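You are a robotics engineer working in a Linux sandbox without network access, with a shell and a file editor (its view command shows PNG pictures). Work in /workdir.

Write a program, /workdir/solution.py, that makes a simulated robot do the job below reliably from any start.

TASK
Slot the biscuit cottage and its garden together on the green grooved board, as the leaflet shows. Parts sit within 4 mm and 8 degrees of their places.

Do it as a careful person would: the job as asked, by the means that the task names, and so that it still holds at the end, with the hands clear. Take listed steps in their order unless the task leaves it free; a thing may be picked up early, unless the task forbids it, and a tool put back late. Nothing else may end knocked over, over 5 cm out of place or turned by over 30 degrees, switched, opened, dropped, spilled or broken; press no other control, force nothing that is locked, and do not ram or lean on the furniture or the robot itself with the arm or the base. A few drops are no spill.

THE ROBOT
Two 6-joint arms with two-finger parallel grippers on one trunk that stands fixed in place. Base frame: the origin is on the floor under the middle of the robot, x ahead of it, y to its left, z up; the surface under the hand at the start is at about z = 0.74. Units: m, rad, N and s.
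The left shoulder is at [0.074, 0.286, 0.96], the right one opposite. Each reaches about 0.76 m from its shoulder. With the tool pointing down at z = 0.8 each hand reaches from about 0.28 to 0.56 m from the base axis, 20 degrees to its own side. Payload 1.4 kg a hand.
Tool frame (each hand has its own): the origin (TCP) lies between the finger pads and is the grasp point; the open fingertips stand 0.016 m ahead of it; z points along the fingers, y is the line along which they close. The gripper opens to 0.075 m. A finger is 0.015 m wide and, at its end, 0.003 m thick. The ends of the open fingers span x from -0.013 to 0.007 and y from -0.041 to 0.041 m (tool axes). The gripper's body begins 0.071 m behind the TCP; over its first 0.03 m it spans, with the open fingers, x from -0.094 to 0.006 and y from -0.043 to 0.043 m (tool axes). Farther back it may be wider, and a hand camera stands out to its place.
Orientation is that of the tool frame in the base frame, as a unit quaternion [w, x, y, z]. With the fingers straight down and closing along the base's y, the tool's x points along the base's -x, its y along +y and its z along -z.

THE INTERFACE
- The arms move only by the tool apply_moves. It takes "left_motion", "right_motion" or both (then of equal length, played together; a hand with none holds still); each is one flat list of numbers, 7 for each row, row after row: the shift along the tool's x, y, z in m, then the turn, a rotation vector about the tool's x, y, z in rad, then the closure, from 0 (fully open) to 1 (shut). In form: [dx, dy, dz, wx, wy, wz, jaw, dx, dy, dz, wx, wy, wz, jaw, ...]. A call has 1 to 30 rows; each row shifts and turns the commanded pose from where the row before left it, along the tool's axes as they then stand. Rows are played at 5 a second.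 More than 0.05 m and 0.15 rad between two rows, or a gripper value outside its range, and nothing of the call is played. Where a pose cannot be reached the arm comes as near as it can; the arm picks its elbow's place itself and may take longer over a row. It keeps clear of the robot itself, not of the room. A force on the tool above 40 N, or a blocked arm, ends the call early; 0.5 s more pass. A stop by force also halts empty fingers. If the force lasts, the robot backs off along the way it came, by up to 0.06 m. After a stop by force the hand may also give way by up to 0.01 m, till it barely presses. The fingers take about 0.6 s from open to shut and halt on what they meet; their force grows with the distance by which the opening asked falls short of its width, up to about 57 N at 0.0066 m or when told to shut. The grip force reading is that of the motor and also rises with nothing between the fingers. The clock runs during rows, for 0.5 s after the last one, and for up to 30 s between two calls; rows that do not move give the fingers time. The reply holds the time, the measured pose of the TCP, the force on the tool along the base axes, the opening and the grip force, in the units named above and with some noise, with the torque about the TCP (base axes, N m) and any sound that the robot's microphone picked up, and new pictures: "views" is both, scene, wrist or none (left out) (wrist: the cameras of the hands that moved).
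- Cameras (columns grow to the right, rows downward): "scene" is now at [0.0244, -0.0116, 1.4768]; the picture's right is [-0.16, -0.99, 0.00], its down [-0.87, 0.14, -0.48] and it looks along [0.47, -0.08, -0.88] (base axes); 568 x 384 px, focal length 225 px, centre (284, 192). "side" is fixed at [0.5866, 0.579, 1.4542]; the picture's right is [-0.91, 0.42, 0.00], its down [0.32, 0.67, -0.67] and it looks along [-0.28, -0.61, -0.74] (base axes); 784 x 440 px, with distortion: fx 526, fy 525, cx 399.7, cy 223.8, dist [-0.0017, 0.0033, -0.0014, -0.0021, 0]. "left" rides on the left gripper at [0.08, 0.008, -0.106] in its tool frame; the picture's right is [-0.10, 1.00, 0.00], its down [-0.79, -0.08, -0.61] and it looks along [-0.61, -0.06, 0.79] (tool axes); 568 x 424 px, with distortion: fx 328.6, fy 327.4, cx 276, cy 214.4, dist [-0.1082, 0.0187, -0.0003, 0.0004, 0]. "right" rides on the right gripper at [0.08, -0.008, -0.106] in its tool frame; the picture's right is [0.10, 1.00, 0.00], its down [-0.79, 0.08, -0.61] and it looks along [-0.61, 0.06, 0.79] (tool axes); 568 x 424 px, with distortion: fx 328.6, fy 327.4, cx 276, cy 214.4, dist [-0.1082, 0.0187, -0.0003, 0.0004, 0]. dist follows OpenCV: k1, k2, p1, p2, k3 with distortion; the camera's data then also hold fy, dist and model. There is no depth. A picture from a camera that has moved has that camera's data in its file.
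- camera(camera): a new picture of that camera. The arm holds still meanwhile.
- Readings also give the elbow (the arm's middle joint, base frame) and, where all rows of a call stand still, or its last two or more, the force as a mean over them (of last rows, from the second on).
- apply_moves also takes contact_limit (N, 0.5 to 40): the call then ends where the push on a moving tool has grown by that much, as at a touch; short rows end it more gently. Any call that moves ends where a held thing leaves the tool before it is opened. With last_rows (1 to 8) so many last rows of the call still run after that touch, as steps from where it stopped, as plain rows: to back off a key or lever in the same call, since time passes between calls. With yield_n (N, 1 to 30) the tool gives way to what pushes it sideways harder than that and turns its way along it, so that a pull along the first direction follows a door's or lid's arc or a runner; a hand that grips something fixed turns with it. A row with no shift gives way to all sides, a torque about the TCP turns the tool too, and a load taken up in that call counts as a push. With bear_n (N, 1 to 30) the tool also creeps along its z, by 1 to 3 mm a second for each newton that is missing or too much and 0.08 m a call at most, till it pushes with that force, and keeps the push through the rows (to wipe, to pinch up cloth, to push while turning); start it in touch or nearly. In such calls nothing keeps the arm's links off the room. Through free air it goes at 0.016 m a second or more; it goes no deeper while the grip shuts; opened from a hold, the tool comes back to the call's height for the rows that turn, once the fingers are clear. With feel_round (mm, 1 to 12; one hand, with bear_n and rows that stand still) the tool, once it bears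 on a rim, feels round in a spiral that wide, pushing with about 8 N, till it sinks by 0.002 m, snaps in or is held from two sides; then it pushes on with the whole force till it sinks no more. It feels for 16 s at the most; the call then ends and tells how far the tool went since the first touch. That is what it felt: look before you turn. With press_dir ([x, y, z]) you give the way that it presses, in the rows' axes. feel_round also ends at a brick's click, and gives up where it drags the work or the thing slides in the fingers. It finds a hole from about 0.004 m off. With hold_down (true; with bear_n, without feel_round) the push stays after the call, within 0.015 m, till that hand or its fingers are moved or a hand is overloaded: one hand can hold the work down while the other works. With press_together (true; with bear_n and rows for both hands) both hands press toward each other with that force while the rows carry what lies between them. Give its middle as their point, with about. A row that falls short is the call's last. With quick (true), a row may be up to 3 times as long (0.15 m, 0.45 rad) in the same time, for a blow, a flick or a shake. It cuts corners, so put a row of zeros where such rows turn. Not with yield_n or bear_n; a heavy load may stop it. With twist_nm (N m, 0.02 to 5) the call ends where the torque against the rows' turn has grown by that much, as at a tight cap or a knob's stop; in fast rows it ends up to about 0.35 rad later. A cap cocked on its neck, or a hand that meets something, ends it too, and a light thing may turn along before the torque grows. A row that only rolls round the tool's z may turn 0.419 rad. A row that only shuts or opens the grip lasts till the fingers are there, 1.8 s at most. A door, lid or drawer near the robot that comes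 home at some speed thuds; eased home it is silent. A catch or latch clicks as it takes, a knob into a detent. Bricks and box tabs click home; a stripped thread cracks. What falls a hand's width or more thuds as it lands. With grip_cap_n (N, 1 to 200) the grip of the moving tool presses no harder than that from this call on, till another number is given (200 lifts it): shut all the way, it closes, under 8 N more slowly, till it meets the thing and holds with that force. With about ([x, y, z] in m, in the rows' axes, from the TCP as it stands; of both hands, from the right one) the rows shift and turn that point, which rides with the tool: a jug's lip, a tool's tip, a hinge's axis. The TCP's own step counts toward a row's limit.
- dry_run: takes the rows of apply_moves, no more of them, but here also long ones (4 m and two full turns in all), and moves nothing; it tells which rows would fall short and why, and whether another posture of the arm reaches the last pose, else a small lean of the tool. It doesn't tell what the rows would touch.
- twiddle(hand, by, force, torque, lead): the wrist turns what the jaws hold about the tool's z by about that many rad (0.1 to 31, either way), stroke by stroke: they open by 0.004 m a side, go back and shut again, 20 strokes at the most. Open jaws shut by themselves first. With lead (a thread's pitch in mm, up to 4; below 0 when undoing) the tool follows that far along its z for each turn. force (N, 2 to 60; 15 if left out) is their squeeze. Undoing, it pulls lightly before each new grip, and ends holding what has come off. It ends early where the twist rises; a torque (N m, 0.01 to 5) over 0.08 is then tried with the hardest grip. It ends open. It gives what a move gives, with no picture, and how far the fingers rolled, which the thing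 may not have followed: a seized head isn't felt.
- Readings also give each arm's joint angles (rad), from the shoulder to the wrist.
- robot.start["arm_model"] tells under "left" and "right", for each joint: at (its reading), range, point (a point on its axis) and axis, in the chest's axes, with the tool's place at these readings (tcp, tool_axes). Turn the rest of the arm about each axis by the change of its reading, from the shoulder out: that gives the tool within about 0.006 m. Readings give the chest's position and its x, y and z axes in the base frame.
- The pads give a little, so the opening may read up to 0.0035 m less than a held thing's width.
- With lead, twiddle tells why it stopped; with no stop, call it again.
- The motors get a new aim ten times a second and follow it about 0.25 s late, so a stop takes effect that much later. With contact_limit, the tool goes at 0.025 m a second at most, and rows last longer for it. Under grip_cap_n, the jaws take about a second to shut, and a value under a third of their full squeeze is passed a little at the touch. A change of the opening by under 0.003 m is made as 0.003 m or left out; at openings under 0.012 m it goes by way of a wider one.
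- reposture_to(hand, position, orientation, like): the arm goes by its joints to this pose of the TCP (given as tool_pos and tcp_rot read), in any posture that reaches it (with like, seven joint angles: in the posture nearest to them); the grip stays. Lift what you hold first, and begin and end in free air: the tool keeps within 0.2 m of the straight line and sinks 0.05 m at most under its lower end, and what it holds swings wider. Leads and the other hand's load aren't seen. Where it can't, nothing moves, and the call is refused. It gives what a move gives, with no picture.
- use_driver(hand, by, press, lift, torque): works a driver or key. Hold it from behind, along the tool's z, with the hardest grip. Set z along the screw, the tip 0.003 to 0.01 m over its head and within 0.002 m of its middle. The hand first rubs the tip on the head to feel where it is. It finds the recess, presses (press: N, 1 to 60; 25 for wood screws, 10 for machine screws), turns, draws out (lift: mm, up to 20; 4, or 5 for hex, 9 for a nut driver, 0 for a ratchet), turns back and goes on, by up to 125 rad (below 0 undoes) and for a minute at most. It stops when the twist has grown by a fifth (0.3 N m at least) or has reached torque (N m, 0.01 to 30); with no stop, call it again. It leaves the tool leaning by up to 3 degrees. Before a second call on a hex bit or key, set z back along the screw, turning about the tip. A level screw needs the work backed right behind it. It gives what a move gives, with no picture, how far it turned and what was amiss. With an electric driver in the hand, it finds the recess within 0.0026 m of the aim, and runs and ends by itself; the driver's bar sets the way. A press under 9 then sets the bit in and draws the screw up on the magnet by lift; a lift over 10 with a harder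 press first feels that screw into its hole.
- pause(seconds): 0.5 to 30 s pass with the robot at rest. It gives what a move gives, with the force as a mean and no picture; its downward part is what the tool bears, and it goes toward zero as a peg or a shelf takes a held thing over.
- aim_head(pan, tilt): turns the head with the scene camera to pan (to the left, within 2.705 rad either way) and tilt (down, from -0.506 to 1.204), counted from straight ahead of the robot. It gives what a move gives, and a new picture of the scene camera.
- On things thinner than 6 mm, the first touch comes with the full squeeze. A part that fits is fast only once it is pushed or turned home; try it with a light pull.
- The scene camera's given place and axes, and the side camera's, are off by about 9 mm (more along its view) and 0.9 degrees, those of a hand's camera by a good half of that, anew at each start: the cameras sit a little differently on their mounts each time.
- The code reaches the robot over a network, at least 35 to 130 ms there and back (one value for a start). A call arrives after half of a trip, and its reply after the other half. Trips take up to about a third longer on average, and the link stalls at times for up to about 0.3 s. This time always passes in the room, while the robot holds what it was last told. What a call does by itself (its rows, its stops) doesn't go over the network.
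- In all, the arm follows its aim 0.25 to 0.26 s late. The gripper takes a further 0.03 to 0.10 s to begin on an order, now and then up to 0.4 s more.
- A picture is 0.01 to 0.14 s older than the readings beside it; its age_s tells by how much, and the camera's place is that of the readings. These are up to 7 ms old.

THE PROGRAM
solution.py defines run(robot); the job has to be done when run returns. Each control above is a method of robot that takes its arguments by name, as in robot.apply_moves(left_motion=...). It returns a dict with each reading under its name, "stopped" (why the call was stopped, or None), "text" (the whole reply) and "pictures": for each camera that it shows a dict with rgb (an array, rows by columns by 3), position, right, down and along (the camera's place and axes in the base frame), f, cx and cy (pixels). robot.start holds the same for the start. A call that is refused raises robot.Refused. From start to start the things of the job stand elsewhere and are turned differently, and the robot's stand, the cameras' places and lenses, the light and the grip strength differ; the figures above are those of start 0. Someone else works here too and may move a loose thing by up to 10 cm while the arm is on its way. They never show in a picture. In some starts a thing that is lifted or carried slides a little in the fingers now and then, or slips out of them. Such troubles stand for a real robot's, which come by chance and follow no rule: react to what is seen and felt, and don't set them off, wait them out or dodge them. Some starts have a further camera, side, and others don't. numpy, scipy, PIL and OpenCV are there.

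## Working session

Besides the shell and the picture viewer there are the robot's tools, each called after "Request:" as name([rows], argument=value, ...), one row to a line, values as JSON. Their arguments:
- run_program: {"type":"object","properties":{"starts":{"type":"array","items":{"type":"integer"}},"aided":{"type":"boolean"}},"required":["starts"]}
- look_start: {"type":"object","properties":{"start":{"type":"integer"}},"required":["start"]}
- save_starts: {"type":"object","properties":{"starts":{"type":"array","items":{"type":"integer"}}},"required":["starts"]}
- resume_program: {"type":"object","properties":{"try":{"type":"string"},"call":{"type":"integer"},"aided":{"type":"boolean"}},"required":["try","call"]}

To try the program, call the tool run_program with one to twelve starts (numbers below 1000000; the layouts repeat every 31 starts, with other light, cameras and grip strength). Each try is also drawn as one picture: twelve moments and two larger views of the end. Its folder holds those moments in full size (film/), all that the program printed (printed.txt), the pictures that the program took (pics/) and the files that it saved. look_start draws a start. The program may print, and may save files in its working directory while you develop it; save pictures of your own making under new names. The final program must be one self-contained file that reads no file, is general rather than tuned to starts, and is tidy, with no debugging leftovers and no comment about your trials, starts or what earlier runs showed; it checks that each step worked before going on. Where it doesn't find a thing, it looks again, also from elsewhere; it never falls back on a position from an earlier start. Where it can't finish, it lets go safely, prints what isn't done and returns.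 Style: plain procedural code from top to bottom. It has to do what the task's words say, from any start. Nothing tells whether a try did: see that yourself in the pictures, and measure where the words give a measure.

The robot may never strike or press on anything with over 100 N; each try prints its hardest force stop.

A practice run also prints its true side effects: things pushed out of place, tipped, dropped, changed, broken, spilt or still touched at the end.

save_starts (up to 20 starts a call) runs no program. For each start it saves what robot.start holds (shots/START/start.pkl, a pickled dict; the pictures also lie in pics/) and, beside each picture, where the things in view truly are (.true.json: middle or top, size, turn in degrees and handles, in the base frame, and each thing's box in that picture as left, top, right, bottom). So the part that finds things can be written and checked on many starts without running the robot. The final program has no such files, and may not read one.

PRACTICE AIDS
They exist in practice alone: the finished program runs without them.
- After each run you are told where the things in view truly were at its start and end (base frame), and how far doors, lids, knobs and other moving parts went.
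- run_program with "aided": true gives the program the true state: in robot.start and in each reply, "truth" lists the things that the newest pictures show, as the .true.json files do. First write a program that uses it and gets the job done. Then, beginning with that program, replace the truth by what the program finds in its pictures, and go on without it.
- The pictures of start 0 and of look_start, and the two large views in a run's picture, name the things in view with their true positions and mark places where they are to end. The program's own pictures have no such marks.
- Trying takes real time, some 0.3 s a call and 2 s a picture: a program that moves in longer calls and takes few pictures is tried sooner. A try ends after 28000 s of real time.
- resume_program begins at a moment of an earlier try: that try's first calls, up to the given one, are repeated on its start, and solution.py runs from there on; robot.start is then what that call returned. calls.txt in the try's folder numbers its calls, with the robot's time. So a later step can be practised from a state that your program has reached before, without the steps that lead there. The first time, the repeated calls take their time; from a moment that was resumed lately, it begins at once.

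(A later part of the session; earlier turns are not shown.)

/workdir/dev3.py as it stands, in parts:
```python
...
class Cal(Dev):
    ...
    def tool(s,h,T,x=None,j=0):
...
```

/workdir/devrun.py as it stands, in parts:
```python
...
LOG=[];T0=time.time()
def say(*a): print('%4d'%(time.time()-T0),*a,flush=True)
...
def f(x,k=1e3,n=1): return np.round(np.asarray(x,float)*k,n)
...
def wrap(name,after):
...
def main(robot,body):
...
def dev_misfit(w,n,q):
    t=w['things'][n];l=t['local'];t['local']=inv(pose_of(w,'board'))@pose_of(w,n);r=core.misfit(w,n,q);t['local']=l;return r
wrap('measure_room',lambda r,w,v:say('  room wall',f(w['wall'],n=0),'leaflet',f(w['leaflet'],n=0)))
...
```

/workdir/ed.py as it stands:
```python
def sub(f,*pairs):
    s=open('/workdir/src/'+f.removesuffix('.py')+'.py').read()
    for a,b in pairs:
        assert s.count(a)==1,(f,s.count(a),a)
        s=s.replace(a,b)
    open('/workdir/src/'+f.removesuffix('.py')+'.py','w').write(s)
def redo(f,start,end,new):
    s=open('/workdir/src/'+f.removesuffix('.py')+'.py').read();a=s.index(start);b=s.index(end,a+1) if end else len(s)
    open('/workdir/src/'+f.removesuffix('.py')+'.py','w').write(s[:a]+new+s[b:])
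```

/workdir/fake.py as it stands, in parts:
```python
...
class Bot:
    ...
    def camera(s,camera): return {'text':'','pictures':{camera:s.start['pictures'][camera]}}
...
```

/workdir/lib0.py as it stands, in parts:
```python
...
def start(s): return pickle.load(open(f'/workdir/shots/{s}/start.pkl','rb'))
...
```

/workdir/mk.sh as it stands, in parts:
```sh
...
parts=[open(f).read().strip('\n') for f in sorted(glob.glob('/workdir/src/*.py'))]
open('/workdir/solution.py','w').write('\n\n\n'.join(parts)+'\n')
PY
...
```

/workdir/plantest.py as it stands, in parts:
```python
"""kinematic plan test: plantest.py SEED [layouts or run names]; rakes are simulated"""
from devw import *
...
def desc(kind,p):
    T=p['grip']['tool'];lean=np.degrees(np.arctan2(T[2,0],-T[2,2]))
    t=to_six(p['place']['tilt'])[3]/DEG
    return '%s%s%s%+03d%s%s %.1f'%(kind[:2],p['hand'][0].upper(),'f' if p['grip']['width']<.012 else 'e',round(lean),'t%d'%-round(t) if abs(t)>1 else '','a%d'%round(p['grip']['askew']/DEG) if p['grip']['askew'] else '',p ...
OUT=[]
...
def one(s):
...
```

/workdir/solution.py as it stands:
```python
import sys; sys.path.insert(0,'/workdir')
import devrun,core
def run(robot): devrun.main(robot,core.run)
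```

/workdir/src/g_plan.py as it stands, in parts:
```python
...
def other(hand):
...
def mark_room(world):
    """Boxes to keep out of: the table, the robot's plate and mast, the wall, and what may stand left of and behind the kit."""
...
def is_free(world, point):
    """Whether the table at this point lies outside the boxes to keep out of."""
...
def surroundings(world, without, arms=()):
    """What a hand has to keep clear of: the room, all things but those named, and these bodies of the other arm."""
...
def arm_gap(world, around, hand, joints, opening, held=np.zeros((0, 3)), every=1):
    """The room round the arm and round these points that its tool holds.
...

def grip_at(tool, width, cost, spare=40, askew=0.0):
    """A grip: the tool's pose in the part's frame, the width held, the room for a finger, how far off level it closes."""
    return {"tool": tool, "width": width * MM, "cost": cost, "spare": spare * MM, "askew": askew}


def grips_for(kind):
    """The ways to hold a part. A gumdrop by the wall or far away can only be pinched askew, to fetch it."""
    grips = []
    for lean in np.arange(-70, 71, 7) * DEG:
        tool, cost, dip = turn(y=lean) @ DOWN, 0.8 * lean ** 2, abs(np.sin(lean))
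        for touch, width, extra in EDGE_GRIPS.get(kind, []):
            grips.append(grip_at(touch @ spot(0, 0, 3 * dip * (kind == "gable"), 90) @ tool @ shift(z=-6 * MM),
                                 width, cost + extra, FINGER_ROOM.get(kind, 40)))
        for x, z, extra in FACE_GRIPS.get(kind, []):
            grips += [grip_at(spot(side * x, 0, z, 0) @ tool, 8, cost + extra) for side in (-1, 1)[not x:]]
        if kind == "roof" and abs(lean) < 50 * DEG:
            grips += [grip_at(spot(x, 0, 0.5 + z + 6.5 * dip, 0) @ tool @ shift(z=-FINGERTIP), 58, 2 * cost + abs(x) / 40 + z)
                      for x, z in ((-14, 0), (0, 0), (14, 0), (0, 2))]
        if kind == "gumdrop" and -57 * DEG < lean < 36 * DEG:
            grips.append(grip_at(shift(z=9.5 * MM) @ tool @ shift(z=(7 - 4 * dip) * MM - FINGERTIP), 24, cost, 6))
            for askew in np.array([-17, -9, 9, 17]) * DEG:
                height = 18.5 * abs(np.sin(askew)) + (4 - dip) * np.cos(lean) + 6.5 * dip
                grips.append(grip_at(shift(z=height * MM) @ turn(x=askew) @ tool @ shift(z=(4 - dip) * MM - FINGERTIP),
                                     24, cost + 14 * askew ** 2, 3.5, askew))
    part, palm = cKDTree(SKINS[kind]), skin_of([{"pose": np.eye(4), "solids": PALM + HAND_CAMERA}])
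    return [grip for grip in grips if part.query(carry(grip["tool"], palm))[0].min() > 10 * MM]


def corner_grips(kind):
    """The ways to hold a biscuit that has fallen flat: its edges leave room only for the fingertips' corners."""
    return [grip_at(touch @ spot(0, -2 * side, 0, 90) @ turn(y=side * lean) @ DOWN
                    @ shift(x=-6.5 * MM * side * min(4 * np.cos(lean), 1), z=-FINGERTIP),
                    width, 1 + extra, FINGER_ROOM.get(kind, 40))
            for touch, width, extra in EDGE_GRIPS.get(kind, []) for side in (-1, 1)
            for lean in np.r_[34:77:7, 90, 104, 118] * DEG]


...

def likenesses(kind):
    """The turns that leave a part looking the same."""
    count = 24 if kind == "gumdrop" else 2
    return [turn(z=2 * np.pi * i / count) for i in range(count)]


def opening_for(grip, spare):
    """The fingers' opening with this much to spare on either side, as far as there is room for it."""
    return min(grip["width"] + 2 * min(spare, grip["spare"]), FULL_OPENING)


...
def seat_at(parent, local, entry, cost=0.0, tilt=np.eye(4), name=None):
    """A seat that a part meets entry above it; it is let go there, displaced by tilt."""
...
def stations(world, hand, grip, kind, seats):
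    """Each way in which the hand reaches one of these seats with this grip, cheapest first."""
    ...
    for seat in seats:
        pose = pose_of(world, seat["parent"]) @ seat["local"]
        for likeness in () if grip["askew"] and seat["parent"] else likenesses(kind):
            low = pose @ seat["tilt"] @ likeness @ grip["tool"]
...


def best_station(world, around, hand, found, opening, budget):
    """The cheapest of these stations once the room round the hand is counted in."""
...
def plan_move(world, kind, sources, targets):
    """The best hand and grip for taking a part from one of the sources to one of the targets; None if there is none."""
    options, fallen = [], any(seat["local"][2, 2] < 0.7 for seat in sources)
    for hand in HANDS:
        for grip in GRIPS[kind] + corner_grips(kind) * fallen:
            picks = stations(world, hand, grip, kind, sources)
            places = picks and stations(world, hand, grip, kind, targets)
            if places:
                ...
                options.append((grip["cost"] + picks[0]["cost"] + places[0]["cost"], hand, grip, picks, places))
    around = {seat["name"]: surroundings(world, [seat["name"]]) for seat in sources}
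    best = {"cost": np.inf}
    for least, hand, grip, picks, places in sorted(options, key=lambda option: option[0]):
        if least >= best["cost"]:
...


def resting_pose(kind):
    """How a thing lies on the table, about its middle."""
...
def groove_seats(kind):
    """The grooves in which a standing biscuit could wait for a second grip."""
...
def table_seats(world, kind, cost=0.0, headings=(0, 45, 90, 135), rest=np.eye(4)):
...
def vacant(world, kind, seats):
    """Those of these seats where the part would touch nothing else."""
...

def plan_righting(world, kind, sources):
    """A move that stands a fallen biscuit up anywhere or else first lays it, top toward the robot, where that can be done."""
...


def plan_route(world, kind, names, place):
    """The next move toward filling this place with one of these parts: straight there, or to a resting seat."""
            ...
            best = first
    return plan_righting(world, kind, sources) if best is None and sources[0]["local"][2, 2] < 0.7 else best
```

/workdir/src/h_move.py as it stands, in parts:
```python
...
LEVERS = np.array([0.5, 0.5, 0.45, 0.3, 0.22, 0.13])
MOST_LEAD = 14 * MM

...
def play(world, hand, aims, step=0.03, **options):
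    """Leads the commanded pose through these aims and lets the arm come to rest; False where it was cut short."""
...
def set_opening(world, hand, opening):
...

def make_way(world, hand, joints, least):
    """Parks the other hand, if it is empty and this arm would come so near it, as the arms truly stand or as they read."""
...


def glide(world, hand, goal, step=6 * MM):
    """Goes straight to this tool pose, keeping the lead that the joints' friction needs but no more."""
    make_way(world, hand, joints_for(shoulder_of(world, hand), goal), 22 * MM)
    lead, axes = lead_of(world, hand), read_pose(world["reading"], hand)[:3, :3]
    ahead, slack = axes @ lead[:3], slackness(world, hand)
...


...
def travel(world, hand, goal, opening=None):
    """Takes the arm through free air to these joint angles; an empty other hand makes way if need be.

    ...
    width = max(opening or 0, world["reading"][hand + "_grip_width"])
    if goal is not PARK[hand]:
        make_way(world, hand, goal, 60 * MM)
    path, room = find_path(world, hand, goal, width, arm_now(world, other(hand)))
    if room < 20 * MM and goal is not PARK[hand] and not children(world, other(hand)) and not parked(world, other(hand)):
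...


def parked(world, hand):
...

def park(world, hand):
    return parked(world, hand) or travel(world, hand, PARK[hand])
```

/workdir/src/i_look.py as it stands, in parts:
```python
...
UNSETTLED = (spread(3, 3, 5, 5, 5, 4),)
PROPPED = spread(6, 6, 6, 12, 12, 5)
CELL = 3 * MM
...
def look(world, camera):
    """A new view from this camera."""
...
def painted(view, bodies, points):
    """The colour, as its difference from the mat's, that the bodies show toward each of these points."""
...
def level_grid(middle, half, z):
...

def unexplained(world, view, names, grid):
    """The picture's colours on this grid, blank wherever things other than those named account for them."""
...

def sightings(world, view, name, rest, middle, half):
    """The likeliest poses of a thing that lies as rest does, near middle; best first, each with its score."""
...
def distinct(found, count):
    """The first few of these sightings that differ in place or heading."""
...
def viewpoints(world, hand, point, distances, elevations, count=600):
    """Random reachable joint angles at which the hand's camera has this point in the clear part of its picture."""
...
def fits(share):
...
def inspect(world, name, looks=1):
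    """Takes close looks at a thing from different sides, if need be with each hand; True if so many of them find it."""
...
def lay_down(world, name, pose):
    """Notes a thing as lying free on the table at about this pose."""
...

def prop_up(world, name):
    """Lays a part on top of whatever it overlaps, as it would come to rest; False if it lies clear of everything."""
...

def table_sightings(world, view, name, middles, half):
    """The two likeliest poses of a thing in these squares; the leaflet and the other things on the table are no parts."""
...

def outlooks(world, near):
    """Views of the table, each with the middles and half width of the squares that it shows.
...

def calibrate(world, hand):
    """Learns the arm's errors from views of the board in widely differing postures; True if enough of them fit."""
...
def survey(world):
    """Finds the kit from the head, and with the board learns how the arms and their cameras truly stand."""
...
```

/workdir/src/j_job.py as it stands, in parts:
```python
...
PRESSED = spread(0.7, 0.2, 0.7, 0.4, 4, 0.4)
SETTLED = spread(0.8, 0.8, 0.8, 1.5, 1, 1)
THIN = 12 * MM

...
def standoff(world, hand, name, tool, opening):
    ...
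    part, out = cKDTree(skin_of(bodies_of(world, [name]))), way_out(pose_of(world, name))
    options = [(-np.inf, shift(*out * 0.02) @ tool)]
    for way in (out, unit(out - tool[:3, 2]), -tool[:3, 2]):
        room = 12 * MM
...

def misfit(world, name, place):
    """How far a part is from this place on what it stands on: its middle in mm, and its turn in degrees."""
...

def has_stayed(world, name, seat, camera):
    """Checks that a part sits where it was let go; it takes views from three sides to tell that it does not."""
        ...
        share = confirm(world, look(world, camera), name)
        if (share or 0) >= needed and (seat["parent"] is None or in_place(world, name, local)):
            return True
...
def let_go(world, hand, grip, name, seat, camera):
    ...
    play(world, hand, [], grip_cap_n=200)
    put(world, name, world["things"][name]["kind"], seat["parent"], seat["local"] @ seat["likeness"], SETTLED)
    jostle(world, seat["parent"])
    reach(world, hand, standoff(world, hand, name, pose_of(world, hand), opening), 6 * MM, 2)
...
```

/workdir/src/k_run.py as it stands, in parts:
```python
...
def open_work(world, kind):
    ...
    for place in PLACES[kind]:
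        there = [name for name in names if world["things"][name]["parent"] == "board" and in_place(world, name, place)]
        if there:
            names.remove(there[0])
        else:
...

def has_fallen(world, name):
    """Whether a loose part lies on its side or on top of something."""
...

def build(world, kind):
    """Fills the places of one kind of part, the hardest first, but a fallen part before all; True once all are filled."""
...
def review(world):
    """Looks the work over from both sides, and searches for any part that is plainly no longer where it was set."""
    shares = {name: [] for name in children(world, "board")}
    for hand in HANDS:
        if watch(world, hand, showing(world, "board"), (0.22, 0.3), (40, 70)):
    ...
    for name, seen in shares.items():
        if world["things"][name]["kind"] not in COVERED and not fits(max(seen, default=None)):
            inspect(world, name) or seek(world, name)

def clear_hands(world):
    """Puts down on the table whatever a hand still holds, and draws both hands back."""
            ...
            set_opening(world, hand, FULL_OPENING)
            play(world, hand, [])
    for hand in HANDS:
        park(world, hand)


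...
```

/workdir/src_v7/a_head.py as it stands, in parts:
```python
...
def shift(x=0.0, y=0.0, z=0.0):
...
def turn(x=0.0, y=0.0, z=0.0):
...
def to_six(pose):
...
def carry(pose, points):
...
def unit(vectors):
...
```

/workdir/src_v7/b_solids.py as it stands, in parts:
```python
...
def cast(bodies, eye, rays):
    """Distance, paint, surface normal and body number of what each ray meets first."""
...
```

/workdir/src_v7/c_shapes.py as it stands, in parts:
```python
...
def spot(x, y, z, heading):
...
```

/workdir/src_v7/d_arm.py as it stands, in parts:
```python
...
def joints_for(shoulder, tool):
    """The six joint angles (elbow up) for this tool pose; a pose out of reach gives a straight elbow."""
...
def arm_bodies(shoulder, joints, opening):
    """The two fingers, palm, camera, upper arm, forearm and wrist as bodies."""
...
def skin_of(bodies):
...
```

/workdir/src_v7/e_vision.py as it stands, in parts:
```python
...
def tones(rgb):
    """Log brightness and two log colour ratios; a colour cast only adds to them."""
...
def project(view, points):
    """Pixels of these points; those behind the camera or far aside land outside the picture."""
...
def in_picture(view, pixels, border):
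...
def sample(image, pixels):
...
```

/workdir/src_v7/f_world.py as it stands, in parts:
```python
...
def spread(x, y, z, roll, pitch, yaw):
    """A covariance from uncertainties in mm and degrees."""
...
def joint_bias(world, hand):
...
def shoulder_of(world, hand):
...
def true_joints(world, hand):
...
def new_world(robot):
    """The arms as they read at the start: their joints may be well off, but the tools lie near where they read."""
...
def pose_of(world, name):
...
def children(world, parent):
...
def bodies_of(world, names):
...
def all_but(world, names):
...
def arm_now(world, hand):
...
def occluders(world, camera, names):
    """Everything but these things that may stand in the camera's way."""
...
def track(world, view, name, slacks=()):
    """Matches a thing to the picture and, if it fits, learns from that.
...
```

```bash
cd /workdir; cp -r src src_v8; python3 - <<'E'
from ed import *
# --- arms
redo('h_move','def make_way','def glide','''def arms_apart(world, hand, joints):
    """How far this arm, at these joint angles, is from the other one: as the arms truly stand or as they read."""
    stands = {hand: joints, other(hand): true_joints(world, other(hand))}
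    true = [arm_bodies(shoulder_of(world, each), stands[each], FULL_OPENING) for each in HANDS]
    read = [arm_bodies(SHOULDER[each], stands[each] - joint_bias(world, each), FULL_OPENING) for each in HANDS]
    return min(cKDTree(skin_of(left)).query(skin_of(right), distance_upper_bound=0.1)[0].min() for left, right in (true, read))


def make_way(world, hand, joints, wanted=ARM_ROOM):
    """Parks the other hand, if it is empty and this arm would come nearer than wanted; False if it is still in the way."""
    if arms_apart(world, hand, joints) >= wanted:
        return True
    if not children(world, other(hand)):
        park(world, other(hand))
    return arms_apart(world, hand, joints) >= ARM_ROOM


''')
sub('h_move',('MOST_LEAD = 14 * MM','MOST_LEAD, ARM_ROOM = 14 * MM, 22 * MM'),
('''    make_way(world, hand, joints_for(shoulder_of(world, hand), goal), 22 * MM)
''','''    make_way(world, hand, joints_for(shoulder_of(world, hand), goal))
'''),
('''    if goal is not PARK[hand]:
        make_way(world, hand, goal, 60 * MM)
''','''    if not (goal is PARK[hand] or make_way(world, hand, goal, 60 * MM) or park(world, hand) and make_way(world, hand, goal)):
        return False
'''),
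('''def park(world, hand):
    return parked(world, hand) or travel(world, hand, PARK[hand])''','''def park(world, hand):
    return parked(world, hand) or travel(world, hand, PARK[hand])


def park_both(world):
    """Draws both hands back, whichever of them is in the other's way."""
    for hand in HANDS + HANDS[:1]:
        park(world, hand)'''))
# --- misfit to g_plan
redo('j_job','def misfit','def has_stayed','')
sub('j_job',('in_place(world, name, local))','sits_at(world, name, pose_of(world, seat["parent"]) @ local))'))
sub('g_plan',('def opening_for','''def misfit(world, name, pose):
    """How far a part is from this pose: its middle in mm, and its turn in degrees."""
    kind, off = world["things"][name]["kind"], inv(pose) @ pose_of(world, name)
    middle = (SKINS[kind].min(0) + SKINS[kind].max(0)) / 2
    turned = min(np.linalg.norm(to_six(off @ likeness)[3:]) for likeness in likenesses(kind))
    return np.linalg.norm(carry(off, middle) - middle) / MM, (np.arccos(min(off[2, 2], 1)) if kind == "gumdrop" else turned) / DEG


def sits_at(world, name, pose):
    away, turned = misfit(world, name, pose)
    return away < 3.5 and turned < 7


def in_place(world, name):
    return any(sits_at(world, name, pose_of(world, "board") @ place) for place in PLACES[world["things"][name]["kind"]])


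def has_fallen(seat):
    """Whether a loose part lies on its side or on top of something."""
    return seat["parent"] is None and (seat["local"][2, 2] < np.cos(3 * DEG) or seat["local"][2, 3] > TABLE_Z + 3 * MM)


def opening_for'''))
redo('k_run','def has_fallen','def build','')
sub('k_run',('''        there = [name for name in names if world["things"][name]["parent"] == "board" and in_place(world, name, place)]
''','''        there = [name for name in names if world["things"][name]["parent"] == "board"
                 and sits_at(world, name, pose_of(world, "board") @ place)]
'''),('has_fallen(world, name)','has_fallen(world["things"][name])'),
('''    shares = {name: [] for name in children(world, "board")}
''','''    shares = {name: [] for name in children(world, "board") if world["things"][name]["kind"] not in COVERED}
'''),
('''        if world["things"][name]["kind"] not in COVERED and not fits(max(seen, default=None)):
''','''        if not (fits(max(seen, default=None)) and in_place(world, name)):
'''),
('''            play(world, hand, [])
    for hand in HANDS:
        park(world, hand)
''','''            play(world, hand, [])
    park_both(world)
'''))
# --- grips
sub('g_plan',('''def grip_at(tool, width, cost, spare=40, askew=0.0):
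    """A grip: the tool's pose in the part's frame, the width held, the room for a finger, how far off level it closes."""
    return {"tool": tool, "width": width * MM, "cost": cost, "spare": spare * MM, "askew": askew}
''','''def grip_at(tool, width, cost, spare=40, rough=False):
    """A grip: the tool's pose in the part's frame, the width held, the room for a finger; a rough one only fetches."""
    return {"tool": tool, "width": width * MM, "cost": cost, "spare": spare * MM, "rough": rough}
'''),('24, cost + 14 * askew ** 2, 3.5, askew))','24, cost + 14 * askew ** 2, 3.5, True))'),
('''    part, palm = cKDTree(SKINS[kind]), skin_of([{"pose": np.eye(4), "solids": PALM + HAND_CAMERA}])
    return [grip for grip in grips if part.query(carry(grip["tool"], palm))[0].min() > 10 * MM]
''','''    return grips
'''),
('if grip["askew"] and seat["parent"]','if grip["rough"] and seat["parent"]'))
redo('g_plan','def corner_grips','def likenesses','''def fallen_grips_for(kind):
    """Further ways to hold a biscuit that has fallen.

    Flat on the table, its edges leave room only for the fingertips' corners; propped up, it can be pinched by its rim."""
    grips = [grip_at(touch @ spot(0, -2 * side, 0, 90) @ turn(y=side * lean) @ DOWN
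                     @ shift(x=-6.5 * MM * side * min(4 * np.cos(lean), 1), z=-FINGERTIP),
                     width, 1 + extra, FINGER_ROOM.get(kind, 40))
             for touch, width, extra in EDGE_GRIPS.get(kind, []) for side in (-1, 1)
             for lean in np.r_[34:77:7, 90, 104, 118] * DEG]
    if kind == "roof":
        grips += [grip_at(spot(x, 0, 4, 0) @ turn(y=lean) @ DOWN @ shift(z=3.5 * MM - FINGERTIP), 58, 1 + abs(x) / 40, rough=True)
                  for x in (0, -14, 14, -28, 28, -42, 42, -50, 50) for lean in np.arange(-84, 85, 14) * DEG]
    for heading in np.arange(0, 360 * (kind != "gumdrop"), 30) * DEG:
        ray = shift(*SKINS[kind].mean(0)) @ SHAPES[kind][0]["frame"] @ turn(z=heading)
        skin = carry(inv(ray), SKINS[kind])
        rim = ray @ shift(x=skin[np.abs(skin[:, 1]) < 4 * MM, 0].max() - 14 * MM)
        grips += [grip_at(rim @ turn(z=slant * DEG) @ turn(y=-90 * DEG) @ turn(z=roll * DEG) @ shift(z=-FINGERTIP), 8, 2.5, rough=True)
                  for slant in (-45, 0, 45) for roll in (-90, 90)]
    return grips


def clear_of_palm(kind, grips):
    part, palm = cKDTree(SKINS[kind]), skin_of([{"pose": np.eye(4), "solids": PALM + HAND_CAMERA}])
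    return [grip for grip in grips if part.query(carry(grip["tool"], palm))[0].min() > 10 * MM]


GRIPS = {kind: clear_of_palm(kind, grips_for(kind)) for kind in ORDER}
FALLEN_GRIPS = {kind: clear_of_palm(kind, fallen_grips_for(kind)) for kind in ORDER}


''')
sub('g_plan',('''    options, fallen = [], any(seat["local"][2, 2] < 0.7 for seat in sources)
    for hand in HANDS:
        for grip in GRIPS[kind] + corner_grips(kind) * fallen:
            picks = stations(world, hand, grip, kind, sources)
''','''    options, fallen = [], any(has_fallen(seat) for seat in sources)
    around = {seat["name"]: surroundings(world, [seat["name"]]) for seat in sources}
    for hand in HANDS:
        for grip in GRIPS[kind] + FALLEN_GRIPS[kind] * fallen:
            picks = stations(world, hand, grip, kind, sources)
            if fallen and not best_station(world, around, hand, picks, opening_for(grip, 8 * MM), np.inf):
                continue
'''),('''    around = {seat["name"]: surroundings(world, [seat["name"]]) for seat in sources}
    best = {"cost": np.inf}
''','''    best = {"cost": np.inf}
'''),
('if best is None and sources[0]["local"][2, 2] < 0.7 else best','if best is None and has_fallen(sources[0]) else best'))
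redo('g_plan','def plan_righting','def plan_route','''def lying_seats(world, kind):
    """Free spots where a part can lie, top toward the robot: let go there flat, or still raised about one of its sides."""
    rest, tilts = resting_pose(kind), [(0.0, np.eye(4))]
    for heading, angle in product((0, 90, 180, 270), (30, 60)):
        side = inv(rest) @ turn(z=heading * DEG)
        hinge = side @ shift(x=carry(inv(side), SKINS[kind])[:, 0].max())
        tilts.append((angle / 30, hinge @ turn(y=angle * DEG) @ inv(hinge)))
    return [dict(seat, cost=cost, tilt=tilt) for cost, tilt in tilts
            for seat in vacant(world, kind, table_seats(world, kind, 0, (-135, -90, -45), rest))]


def plan_righting(world, kind, sources):
    """A move that stands a fallen part up anywhere or else first lays it down where that can be done."""
    upright, flat = vacant(world, kind, groove_seats(kind) + table_seats(world, kind, 1)), lying_seats(world, kind)
    plan = plan_move(world, kind, sources, upright)
    for _ in range(0 if plan else 8):
        plan = plan_move(world, kind, sources, flat)
        if plan is None:
            break
        laid = plan["place"]["local"]
        if plan_move(world, kind, [seat_at(None, laid, 0.0)], upright):
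            return dict(plan, targets=[seat for seat in flat if (seat["local"] == laid).all()])
        flat, plan = [seat for seat in flat if np.abs(seat["local"] - laid).max() > 0.05], None
    return plan


''')
sub('j_job',('''    options = [(-np.inf, shift(*out * 0.02) @ tool)]
''','''    if opening < THIN + 14 * MM:
        out = unit(out - (out @ tool[:3, 1]) * tool[:3, 1])
    options = [(-np.inf, shift(*out * 0.02) @ tool)]
'''),
('''    put(world, name, world["things"][name]["kind"], seat["parent"], seat["local"] @ seat["likeness"], SETTLED)
''','''    let_go_at = seat["local"] @ (np.eye(4) if seat["parent"] else seat["tilt"]) @ seat["likeness"]
    put(world, name, world["things"][name]["kind"], seat["parent"], let_go_at, SETTLED)
'''))
# --- search
redo('i_look','def unexplained','def sightings','''def resembles(seen, paint, least):
    """Where these colours are this paint's, at no less than this share of its strength."""
    colour = (tones(RGB[paint]) - tones(RGB[PAINT["mat"]]))[1:]
    share = np.clip(seen @ colour / (colour @ colour + 1e-6), least, 1.3)
    return np.linalg.norm(seen - share[..., None] * colour, axis=-1) < 0.06 + 0.18 * np.linalg.norm(colour)


def widened(mask):
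    return cv2.dilate(mask.astype(np.uint8), np.ones((5, 5))) > 0


def unexplained(world, view, names, grid):
    """The picture's colours on this grid, blank wherever things other than those named account for them."""
    _, paint = painted(view, occluders(world, view["camera"], names), grid)
    pixels = project(view, grid.reshape(-1, 3)).reshape(*grid.shape[:2], 2)
    seen = sample(view["tones"], pixels)[..., 1:]
    shown = in_picture(view, pixels, 1) & (paint != PAINT["finger"])
    whites = view["tones"][(view["tones"][..., 0] > np.median(view["tones"][..., 0]))
                           & (np.abs(view["tones"][..., 1:]).max(-1) < 0.2)]
    seen = seen - (np.median(whites[:, 1:], axis=0) if len(whites) else 0)
    for number in np.unique(paint):
        shown &= ~(resembles(seen, number, 0) & widened(paint == number))
    return (seen * shown[..., None]).astype(np.float32)


''')
redo('i_look','def prop_up','def table_sightings','''def lies_clear(world, name):
    """Whether a thing, laid flat on the table, would have nothing else under it or against it."""
    others = cKDTree(skin_of(bodies_of(world, all_but(world, [name]))))
    return others.query(skin_of(bodies_of(world, [name])))[0].min() > 8 * MM


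''')
redo('i_look','def outlooks','def calibrate','''def overlook(world, point, eyes=()):
    """A view of this point from a hand high above it, or far from these earlier viewpoints; None if no hand gets there."""
    choices = []
    for hand in HANDS:
        around = surroundings(world, [], arm_now(world, other(hand)))
        clear = ((joints, camera[:3, 3]) for joints, camera in viewpoints(world, hand, point, (0.3, 0.36), (50, 90))
                 if not children(world, hand) and arm_gap(world, around, hand, joints, FULL_OPENING) == FAR)
        choices += [(min((np.linalg.norm(eye - earlier) for earlier in eyes), default=eye[2]), hand, joints)
                    for joints, eye in islice(clear, 12)]
    for _, hand, joints in sorted(choices, key=lambda choice: -choice[0])[:4]:
        if travel(world, hand, joints, FULL_OPENING):
            return look(world, hand)
    return None


def clue_from(world, view, name, middle):
    """What a view tells of a lost part, ray by ray through a grid on the table.

    Each ray votes for it (1), against it (-1) or not at all, down to the height where it meets something else."""
    grid, eye = level_grid(middle, 0.24, TABLE_Z), view["pose"][:3, 3]
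    rays, solid = unit(grid.reshape(-1, 3) - eye), SHAPES[world["things"][name]["kind"]][0]
    far, paint, *_ = cast(occluders(world, view["camera"], [name]), eye, rays)
    seen, paints = unexplained(world, view, [name], grid), [solid["face"], solid.get("side", solid["face"])]
    telling = in_picture(view, project(view, grid.reshape(-1, 3)), 1).reshape(grid.shape[:2])
    telling &= ~widened(np.isin(paint, paints).reshape(telling.shape))
    votes = np.where(np.any([resembles(seen, each, 0.7) for each in paints], axis=0), 1.0, -1.0 * telling)
    votes = np.pad(cv2.GaussianBlur(votes, (0, 0), 0.8)[1:-1, 1:-1], 1)
    heights = (eye[2] + far * rays[:, 2]).reshape(votes.shape)
    return {"eye": eye, "corner": grid[0, 0], "map": np.dstack([votes, heights]).astype(np.float32)}


def agreement(clues, points, normals):
    """How well the clues bear out each of many poses of a flat part, given by points on it and its face's normal."""
    total = np.zeros(len(points))
    for clue in clues:
        sight = points - clue["eye"]
        cells = (clue["eye"] + sight * (TABLE_Z - clue["eye"][2]) / sight[..., 2:] - clue["corner"]) / CELL
        votes, heights = sample(clue["map"], cells[..., 1::-1]).transpose(2, 0, 1)
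        facing = 0.15 + np.abs((normals * unit(sight.mean(1))).sum(1))
        total += facing * (votes * (points[..., 2] > heights - 3 * MM)).mean(1)
    return total


def likely_poses(world, kind, clues, near):
    """The two poses near this point that agree best with the clues, climbed to from many random ones."""
    random, middle, tumbles = world["random"], SKINS[kind].mean(0), kind != "gumdrop"
    skin = random.choice(SKINS[kind], 150) - middle
    turns = Rotation.from_rotvec(Rotation.random(8000, random).as_rotvec() * tumbles).as_matrix()
    places = np.r_[near[:2], TABLE_Z] + random.uniform((-0.12, -0.12, 0), (0.12, 0.12, 0.1), (len(turns), 3))
    scores = np.full(len(turns), -np.inf)
    for stride in np.geomspace(1, 0.04, 240):
        steps = random.normal(size=(2, len(turns), 3)) * stride
        new_turns = Rotation.from_rotvec(0.4 * steps[0] * tumbles).as_matrix() @ turns
        points, new_places = skin @ new_turns.transpose(0, 2, 1), places + 0.012 * steps[1]
        new_places[:, 2] = np.maximum(new_places[:, 2], TABLE_Z - points[..., 2].min(1))
        new_scores = agreement(clues, points + new_places[:, None], new_turns @ SHAPES[kind][0]["frame"][:3, 2])
        better = new_scores > scores
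        turns[better], places[better], scores[better] = new_turns[better], new_places[better], new_scores[better]
        best = np.argsort(-scores)[:max(int(0.9 * len(scores)), 200)]
        turns, places, scores = turns[best], places[best], scores[best]
    poses = [shift(*place) @ turn(*rotation) @ shift(*-middle) for place, rotation in zip(places, Rotation.from_matrix(turns).as_rotvec())]
    return distinct([(score, pose) for score, pose in zip(scores, poses) if score > max(0.3, 0.8 * scores[0])], 2)


def find_tumbled(world, name, near):
    """Finds a part near this point however it lies, by its colours in three views; True once close looks confirm it."""
    kind, clues = world["things"][name]["kind"], []
    lay_down(world, name, NOWHERE)
    for _ in range(3):
        view = overlook(world, np.r_[near[:2], TABLE_Z + 0.02], [clue["eye"] for clue in clues])
        if view:
            for plate in PLATES:
                track(world, view, plate, NUDGED)
            view["pose"] = pose_of(world, view["camera"])
            clues.append(clue_from(world, view, name, near))
    for _, pose in likely_poses(world, kind, clues, near):
        if kind == "roof" and pose[2, 2] < 0:
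            pose = pose @ shift(z=8 * MM) @ turn(x=np.pi)
        put(world, name, kind, None, pose, PROPPED)
        if inspect(world, name, 2):
            if in_place(world, name):
                put(world, name, kind, "board", inv(pose_of(world, "board")) @ pose_of(world, name), SETTLED)
            return True
    return False


def find_lying(world, view, name, middles, half):
    """Follows up the sightings of a thing in these squares of a view; True once a close look confirms one."""
    lay_down(world, name, NOWHERE)
    for _, pose in table_sightings(world, view, name, middles, half):
        lay_down(world, name, pose)
        if inspect(world, name) if name in PLATES or lies_clear(world, name) else find_tumbled(world, name, pose[:3, 3]):
            return True
    return False


def seek(world, name):
    """Searches for a thing that is not where it was: from the head, close by with the hands, then all over the table."""
    near = pose_of(world, name)[:3, 3]
    lay_down(world, name, NOWHERE)
    park_both(world)
    found = (find_lying(world, look(world, "scene"), name, *HEAD_SQUARES)
             or name not in PLATES and find_tumbled(world, name, near))
    spots = [np.array((x, y, TABLE_Z)) for x in (0.3, 0.5, 0.7) for y in (-0.42, -0.2, 0.02, 0.24)]
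    for point in sorted([np.r_[near[:2], TABLE_Z], *spots], key=lambda point: np.linalg.norm(point - near)):
        if not found and is_free(world, point):
            view = overlook(world, point)
            found = bool(view) and find_lying(world, view, name, [point], 0.14)
    if not found:
        lay_down(world, name, NOWHERE)
    mark_room(world)
    return found


''')
sub('i_look',('''    for hand in HANDS:
        park(world, hand)
    world["robot"].aim_head''','''    park_both(world)
    world["robot"].aim_head'''),('PROPPED = spread(6, 6, 6, 12, 12, 5)','SETTLED, PROPPED = spread(0.8, 0.8, 0.8, 1.5, 1, 1), spread(4, 4, 4, 6, 6, 6)'))
sub('j_job',('SETTLED = spread(0.8, 0.8, 0.8, 1.5, 1, 1)\n',''))
s=open('devrun.py').read()
s=s.replace("    t=w['things'][n];l=t['local'];t['local']=inv(pose_of(w,'board'))@pose_of(w,n);r=core.misfit(w,n,q);t['local']=l;return r","    return core.misfit(w,n,pose_of(w,'board')@q)")
s+='''
def tilt_of(P): return round(float(np.degrees(np.arccos(np.clip(P[2,2],-1,1)))))
def _lp(r,w,k,clues,near):
    say('   likely',[(round(float(s),2),*f(carry(p,SKINS[k].mean(0)),n=0).tolist(),tilt_of(p)) for s,p in r]);LOG[-1]['likely']=(k,near,r)
wrap('likely_poses',_lp)
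def _ft(r,w,n,near):
    k=w['things'][n]['kind'];P=pose_of(w,n);T=[t for t in w['robot'].truth or [] if t['name'].startswith(k)];m=carry(P,(SKINS[k].min(0)+SKINS[k].max(0))/2)
    t=min(T,key=lambda t:np.linalg.norm(t['centre']-m),default=None)
    say('  tumbled',r,n,f(m,n=0),'tilt',tilt_of(P),t and (f(t['centre'],n=0),t.get('tilt')))
wrap('find_tumbled',_ft)
'''
open('devrun.py','w').write(s)
s=open('plantest.py').read()
s=s.replace("'a%d'%round(p['grip']['askew']/DEG) if p['grip']['askew'] else ''","'r'*p['grip']['rough']")
open('plantest.py','w').write(s)
E
time python3 -c "
from core import *
print({k:(len(GRIPS[k]),len(FALLEN_GRIPS[k])) for k in ORDER})
for k in ('roof','gable','fence'):
  for g in FALLEN_GRIPS[k][-72::13]: print(k,(g['tool'][:3,3]*1e3).round(),g['tool'][:3,2].round(2),g['tool'][:3,1].round(2))
"; python3 -m pyflakes --version; cat v/lie3.py
```

```text
{'cleft tree': (126, 112), 'wall': (110, 92), 'pointed tree': (111, 112), 'gable': (123, 112), 'roof': (60, 172), 'toadstool': (42, 92), 'frog': (42, 92), 'gumdrop': (70, 0), 'gate': (63, 112), 'fence': (105, 112)}
roof [ 53. -11.   4.] [-0.71  0.71  0.  ] [0. 0. 1.]
roof [24. 22.  4.] [-0.97 -0.26  0.  ] [-0.  0. -1.]
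roof [-20.  31.   4.] [ 0.5  -0.87  0.  ] [-0.  0.  1.]
roof [-57.  -1.   4.] [ 1. -0.  0.] [ 0. -0. -1.]
roof [ -8. -33.   4.] [-0.26  0.97  0.  ] [ 0. -0.  1.]
roof [ 23. -22.   4.] [-0.97  0.26  0.  ] [-0.  0. -1.]
gable [53.  0. 35.] [-0.71 -0.    0.71] [ 0. -1.  0.]
gable [29.  0. 77.] [-0.97 -0.   -0.26] [-0.  1. -0.]
gable [-24.   0.  85.] [ 0.5  -0.   -0.87] [-0. -1.  0.]
gable [-57.   0.  46.] [ 1. -0. -0.] [ 0.  1. -0.]
gable [-16.  -0.  -2.] [-0.26 -0.    0.97] [ 0. -1.  0.]
gable [33. -0.  8.] [-0.97 -0.    0.26] [-0.  1.  0.]
fence [31.  0.  7.] [-0.71 -0.    0.71] [ 0. -1.  0.]
fence [18.  0. 29.] [-0.97 -0.   -0.26] [-0.  1. -0.]
fence [-12.   0.  37.] [ 0.5  -0.   -0.87] [-0. -1.  0.]
fence [-35.   0.  18.] [ 1. -0. -0.] [ 0.  1. -0.]
fence [-1.  0. -4.] [-0.26 -0.    0.97] [ 0. -1.  0.]
fence [18.  0.  7.] [-0.97 -0.    0.26] [-0.  1.  0.]
import sys;sys.path.insert(0,'/workdir');sys.path.insert(0,'/workdir/v')
from lie2 import *
def one(i):
    w,kind,n=setup(i)
    src=seats_of(w,[n]);ar={n:surroundings(w,[n])};out=[];reach=0;most=(-9,)
    for h in HANDS:
        for g in corner_grips(kind):
            st=stations(w,h,g,kind,src);b=st and best_station(w,ar,h,st,opening_for(g,8*MM),np.inf);reach+=bool(st)
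            for s in st:
                A=arm_bodies(shoulder_of(w,h),joints_for(shoulder_of(w,h),s['tools'][0]),opening_for(g,8*MM));sk=skin_of(A);d=ar[n]['things'].query(sk)[0]-ARM_PADS;j=d.argmin()
                most=max(most,(round(d[j]*1e3,1),(carry(inv(A[2]['pose']),sk[j])*1e3).round().tolist(),round(sk[j,2]*1e3)))
            T=g['tool']
            if b: out.append('%s%d'%(h[0],abs(round(np.degrees(np.arccos(-T[2,2]))))))
    flat=vacant(w,kind,table_seats(kind,0,(-135,-90,-45),resting_pose(kind)));pm=plan_move(w,kind,src,flat)
    return '%d %s reach %d picks %s flat %d %s %s'%(i,kind,reach,' '.join(sorted(set(out))),len(flat),pm and round(pm['cost'],1),most)
if __name__=='__main__':
    for l in Pool(2).imap(one,[1,10,28,3,12,30,20,29,5,6,25,35]): l and print(l,flush=True)
real	0m2.073s
user	0m1.215s
sys	0m0.117s
python3.13: No module named pyflakes
```

```bash
cd /workdir; cat > mkdrop.py <<'E'
"""mkdrop.py 'kind,kind,...' LAST lo hi: a solution.py that lets parts fall on the way to the board and stops after kind LAST"""
import sys
open('/workdir/solution.py','w').write(f'''import sys; sys.path.insert(0,'/workdir')
import devrun,core
from core import *
def body(robot):
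    rng=np.random.default_rng(int(abs(robot.start['left_tool_pos'][0]+robot.start['right_tool_pos'][1])*1e5)+{sys.argv[5] if len(sys.argv)>5 else 0})
    todo={sys.argv[1].split(',')!r};play0,take0=core.play,core.take;cur={{}}
    def take(w,p): cur['to']=any(p['place']['local'] is q for Q in PLACES.values() for q in Q);return take0(w,p)
    def play(w,h,aims,step=.03,**k):
        held=children(w,h)
        if held and cur['to'] and step==0.048 and w['things'][held[0]]['kind'] in todo and len(aims)>4:
            todo.remove(w['things'][held[0]]['kind']);play0(w,h,aims[:int(len(aims)*rng.uniform({sys.argv[3]},{sys.argv[4]}))+1],step)
            devrun.say('DROP',held,devrun.f(pose_of(w,held[0])[:3,3],n=0),'call',w['robot'].n);set_opening(w,h,w['reading'][h+'_grip_width']+.006);play0(w,h,[],grip_cap_n=200);play0(w,h,[w['aim'][h]]*3)
            w['reading'][h+'_grip_width']=0.0
            return False
        return play0(w,h,aims,step,**k)
    core.play=play;core.take=take
    w=new_world(robot)
    if core.survey(w): all(core.build(w,k) for k in ORDER[:ORDER.index({sys.argv[2]!r})+1])
    core.clear_hands(w)
def run(robot): devrun.main(robot,body)
''')
E
python3 mkdrop.py roof,roof,roof,roof roof 0.45 0.95; timeout 300 python3 plantest.py 3 6 7 | cut -c1-200
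```

```text
6 0.39   95  8s
7 0.47  -86  11s
```

Request:
run_program(starts=[99,100,101,106], aided=true)

```text
start 99: the program ran to its end; ended at 662 s after 333 calls; force stops 0; side effects: none; picture: runs/056_start99/film.png
truly, at the start (base frame, m): grooved board middle [0.387, -0.078, 0.747], turned 95.0 degrees; wall biscuit middle [0.543, 0.194, 0.778], turned -92.0 degrees; wall biscuit middle [0.501, 0.195, 0.778], turned -92.0 degrees; gable biscuit middle [0.627, 0.191, 0.807], turned -92.0 degrees; gable biscuit middle [0.585, 0.192, 0.807], turned -92.0 degrees; cleft tree biscuit middle [0.553, -0.415, 0.784], turned -97.0 degrees; pointed tree biscuit middle [0.608, -0.329, 0.793], turned -97.0 degrees; frog biscuit middle [0.564, -0.323, 0.775], turned -97.0 degrees; toadstool biscuit middle [0.508, -0.41, 0.772], turned -97.0 degrees; fence biscuit middle [0.464, -0.405, 0.767], turned -97.0 degrees; fence biscuit middle [0.474, -0.313, 0.767], turned -97.0 degrees; fence biscuit middle [0.419, -0.399, 0.767], turned -97.0 degrees; fence biscuit middle [0.429, -0.308, 0.767], turned -97.0 degrees; gate biscuit middle [0.519, -0.318, 0.771], turned -97.0 degrees; roof biscuit middle [0.412, 0.216, 0.744], turned -83.0 degrees; roof biscuit middle [0.319, 0.239, 0.744], turned -89.0 degrees
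truly, at the end (base frame, m): grooved board middle [0.426, -0.073, 0.747], turned 95.0 degrees; wall biscuit middle [0.392, -0.085, 0.775], turned -174.0 degrees; wall biscuit middle [0.399, -0.157, 0.775], turned -175.0 degrees; gable biscuit middle [0.36, -0.125, 0.804], turned -84.0 degrees; gable biscuit middle [0.43, -0.118, 0.804], turned -85.0 degrees; cleft tree biscuit middle [0.363, 0.004, 0.781], turned -85.0 degrees; pointed tree biscuit middle [0.363, 0.004, 0.79], turned 10.0 degrees; frog biscuit middle [0.564, -0.323, 0.775], turned -97.0 degrees; toadstool biscuit middle [0.508, -0.41, 0.772], turned -97.0 degrees; fence biscuit middle [0.464, -0.405, 0.767], turned -97.0 degrees; fence biscuit middle [0.474, -0.313, 0.767], turned -97.0 degrees; fence biscuit middle [0.419, -0.399, 0.767], turned -97.0 degrees; fence biscuit middle [0.429, -0.308, 0.767], turned -97.0 degrees; gate biscuit middle [0.519, -0.318, 0.771], turned -97.0 degrees; roof biscuit middle [0.412, 0.216, 0.744], turned -83.0 degrees; roof biscuit middle [0.344, 0.104, 0.747], turned -129.0 degrees

start 100: the program ran to its end; ended at 1127 s after 553 calls; force stops 0; side effects: none; picture: runs/056_start100/film.png
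truly, at the start (base frame, m): grooved board middle [0.467, -0.034, 0.747], turned -86.0 degrees; wall biscuit middle [0.538, 0.221, 0.778], turned -84.0 degrees; wall biscuit middle [0.496, 0.217, 0.778], turned -84.0 degrees; gable biscuit middle [0.622, 0.23, 0.807], turned -84.0 degrees; gable biscuit middle [0.58, 0.225, 0.807], turned -84.0 degrees; cleft tree biscuit middle [0.583, -0.357, 0.784], turned -82.0 degrees; pointed tree biscuit middle [0.616, -0.26, 0.793], turned -82.0 degrees; frog biscuit middle [0.571, -0.266, 0.775], turned -82.0 degrees; toadstool biscuit middle [0.539, -0.363, 0.772], turned -82.0 degrees; fence biscuit middle [0.494, -0.369, 0.767], turned -82.0 degrees; fence biscuit middle [0.482, -0.278, 0.767], turned -82.0 degrees; fence biscuit middle [0.45, -0.375, 0.767], turned -82.0 degrees; fence biscuit middle [0.438, -0.284, 0.767], turned -82.0 degrees; gate biscuit middle [0.527, -0.272, 0.771], turned -82.0 degrees; roof biscuit middle [0.414, 0.269, 0.744], turned -81.0 degrees; roof biscuit middle [0.322, 0.199, 0.744], turned -81.0 degrees
truly, at the end (base frame, m): grooved board middle [0.467, -0.034, 0.747], turned -86.0 degrees; wall biscuit middle [0.497, 0.049, 0.775], turned -177.0 degrees; wall biscuit middle [0.501, -0.023, 0.775], turned -177.0 degrees; gable biscuit middle [0.465, 0.011, 0.804], turned -87.0 degrees; gable biscuit middle [0.534, 0.015, 0.804], turned -87.0 degrees; cleft tree biscuit middle [0.527, -0.113, 0.781], turned -86.0 degrees; pointed tree biscuit middle [0.528, -0.113, 0.79], turned 3.0 degrees; frog biscuit middle [0.571, -0.267, 0.775], turned -83.0 degrees; toadstool biscuit middle [0.539, -0.364, 0.772], turned -83.0 degrees; fence biscuit middle [0.494, -0.37, 0.767], turned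 -83.0 degrees; fence biscuit middle [0.482, -0.278, 0.767], turned -83.0 degrees; fence biscuit middle [0.449, -0.375, 0.767], turned -83.0 degrees; fence biscuit middle [0.437, -0.284, 0.767], turned -83.0 degrees; gate biscuit middle [0.527, -0.272, 0.771], turned -83.0 degrees; roof biscuit middle [0.503, -0.025, 0.824], turned 3.0 degrees; roof biscuit middle [0.498, 0.051, 0.824], turned 3.0 degrees

start 101: the program ran to its end; ended at 1285 s after 602 calls; force stops 0; side effects: none; picture: runs/056_start101/film.png
truly, at the start (base frame, m): grooved board middle [0.489, -0.138, 0.747], turned -90.0 degrees; wall biscuit middle [0.582, 0.132, 0.778], turned -92.0 degrees; wall biscuit middle [0.54, 0.133, 0.778], turned -92.0 degrees; gable biscuit middle [0.666, 0.129, 0.807], turned -92.0 degrees; gable biscuit middle [0.624, 0.131, 0.807], turned -92.0 degrees; cleft tree biscuit middle [0.609, -0.449, 0.784], turned -92.0 degrees; pointed tree biscuit middle [0.657, -0.358, 0.793], turned -92.0 degrees; frog biscuit middle [0.612, -0.357, 0.775], turned -92.0 degrees; toadstool biscuit middle [0.564, -0.447, 0.772], turned -92.0 degrees; fence biscuit middle [0.519, -0.446, 0.767], turned -92.0 degrees; fence biscuit middle [0.522, -0.354, 0.767], turned -92.0 degrees; fence biscuit middle [0.474, -0.444, 0.767], turned -92.0 degrees; fence biscuit middle [0.478, -0.352, 0.767], turned -92.0 degrees; gate biscuit middle [0.567, -0.355, 0.771], turned -92.0 degrees; roof biscuit middle [0.463, 0.124, 0.744], turned -92.0 degrees; roof biscuit middle [0.379, 0.171, 0.744], turned -85.0 degrees
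truly, at the end (base frame, m): grooved board middle [0.518, -0.132, 0.747], turned -88.0 degrees; wall biscuit middle [0.551, -0.05, 0.775], turned -178.0 degrees; wall biscuit middle [0.553, -0.122, 0.775], turned -178.0 degrees; gable biscuit middle [0.587, -0.085, 0.804], turned -88.0 degrees; gable biscuit middle [0.517, -0.087, 0.804], turned -88.0 degrees; cleft tree biscuit middle [0.575, -0.213, 0.781], turned -88.0 degrees; pointed tree biscuit middle [0.575, -0.213, 0.79], turned 1.0 degrees; frog biscuit middle [0.612, -0.357, 0.775], turned -92.0 degrees; toadstool biscuit middle [0.564, -0.448, 0.772], turned -92.0 degrees; fence biscuit middle [0.519, -0.446, 0.767], turned -92.0 degrees; fence biscuit middle [0.522, -0.354, 0.767], turned -92.0 degrees; fence biscuit middle [0.474, -0.444, 0.767], turned -92.0 degrees; fence biscuit middle [0.477, -0.353, 0.767], turned -92.0 degrees; gate biscuit middle [0.567, -0.356, 0.771], turned -92.0 degrees; roof biscuit middle [0.553, -0.124, 0.824], turned -178.0 degrees; roof biscuit middle [0.551, -0.048, 0.824], turned -178.0 degrees

start 106: the program ran to its end; ended at 1179 s after 475 calls; force stops 0; side effects: none; picture: runs/056_start106/film.png
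truly, at the start (base frame, m): grooved board middle [0.46, -0.053, 0.747], turned -98.0 degrees; wall biscuit middle [0.545, 0.203, 0.778], turned -92.0 degrees; wall biscuit middle [0.503, 0.204, 0.778], turned -92.0 degrees; gable biscuit middle [0.629, 0.2, 0.807], turned -92.0 degrees; gable biscuit middle [0.587, 0.201, 0.807], turned -92.0 degrees; cleft tree biscuit middle [0.578, -0.404, 0.784], turned -80.0 degrees; pointed tree biscuit middle [0.606, -0.306, 0.793], turned -80.0 degrees; frog biscuit middle [0.562, -0.313, 0.775], turned -80.0 degrees; toadstool biscuit middle [0.533, -0.412, 0.772], turned -80.0 degrees; fence biscuit middle [0.489, -0.419, 0.767], turned -80.0 degrees; fence biscuit middle [0.473, -0.329, 0.767], turned -80.0 degrees; fence biscuit middle [0.445, -0.427, 0.767], turned -80.0 degrees; fence biscuit middle [0.429, -0.336, 0.767], turned -80.0 degrees; gate biscuit middle [0.518, -0.321, 0.771], turned -80.0 degrees; roof biscuit middle [0.42, 0.224, 0.744], turned -74.0 degrees; roof biscuit middle [0.33, 0.198, 0.744], turned -91.0 degrees
truly, at the end (base frame, m): grooved board middle [0.46, -0.053, 0.747], turned -98.0 degrees; wall biscuit middle [0.506, 0.024, 0.775], turned 172.0 degrees; wall biscuit middle [0.496, -0.048, 0.775], turned 172.0 degrees; gable biscuit middle [0.467, -0.008, 0.804], turned -98.0 degrees; gable biscuit middle [0.535, -0.017, 0.804], turned -98.0 degrees; cleft tree biscuit middle [0.503, -0.143, 0.781], turned -98.0 degrees; pointed tree biscuit middle [0.503, -0.143, 0.79], turned -8.0 degrees; frog biscuit middle [0.563, -0.314, 0.775], turned -80.0 degrees; toadstool biscuit middle [0.534, -0.412, 0.772], turned -80.0 degrees; fence biscuit middle [0.489, -0.42, 0.767], turned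 -80.0 degrees; fence biscuit middle [0.474, -0.329, 0.767], turned -80.0 degrees; fence biscuit middle [0.445, -0.428, 0.767], turned -81.0 degrees; fence biscuit middle [0.43, -0.337, 0.767], turned -80.0 degrees; gate biscuit middle [0.518, -0.322, 0.771], turned -80.0 degrees; roof biscuit middle [0.42, 0.224, 0.744], turned -74.0 degrees; roof biscuit middle [0.487, -0.083, 0.773], turned 172.0 degrees
```

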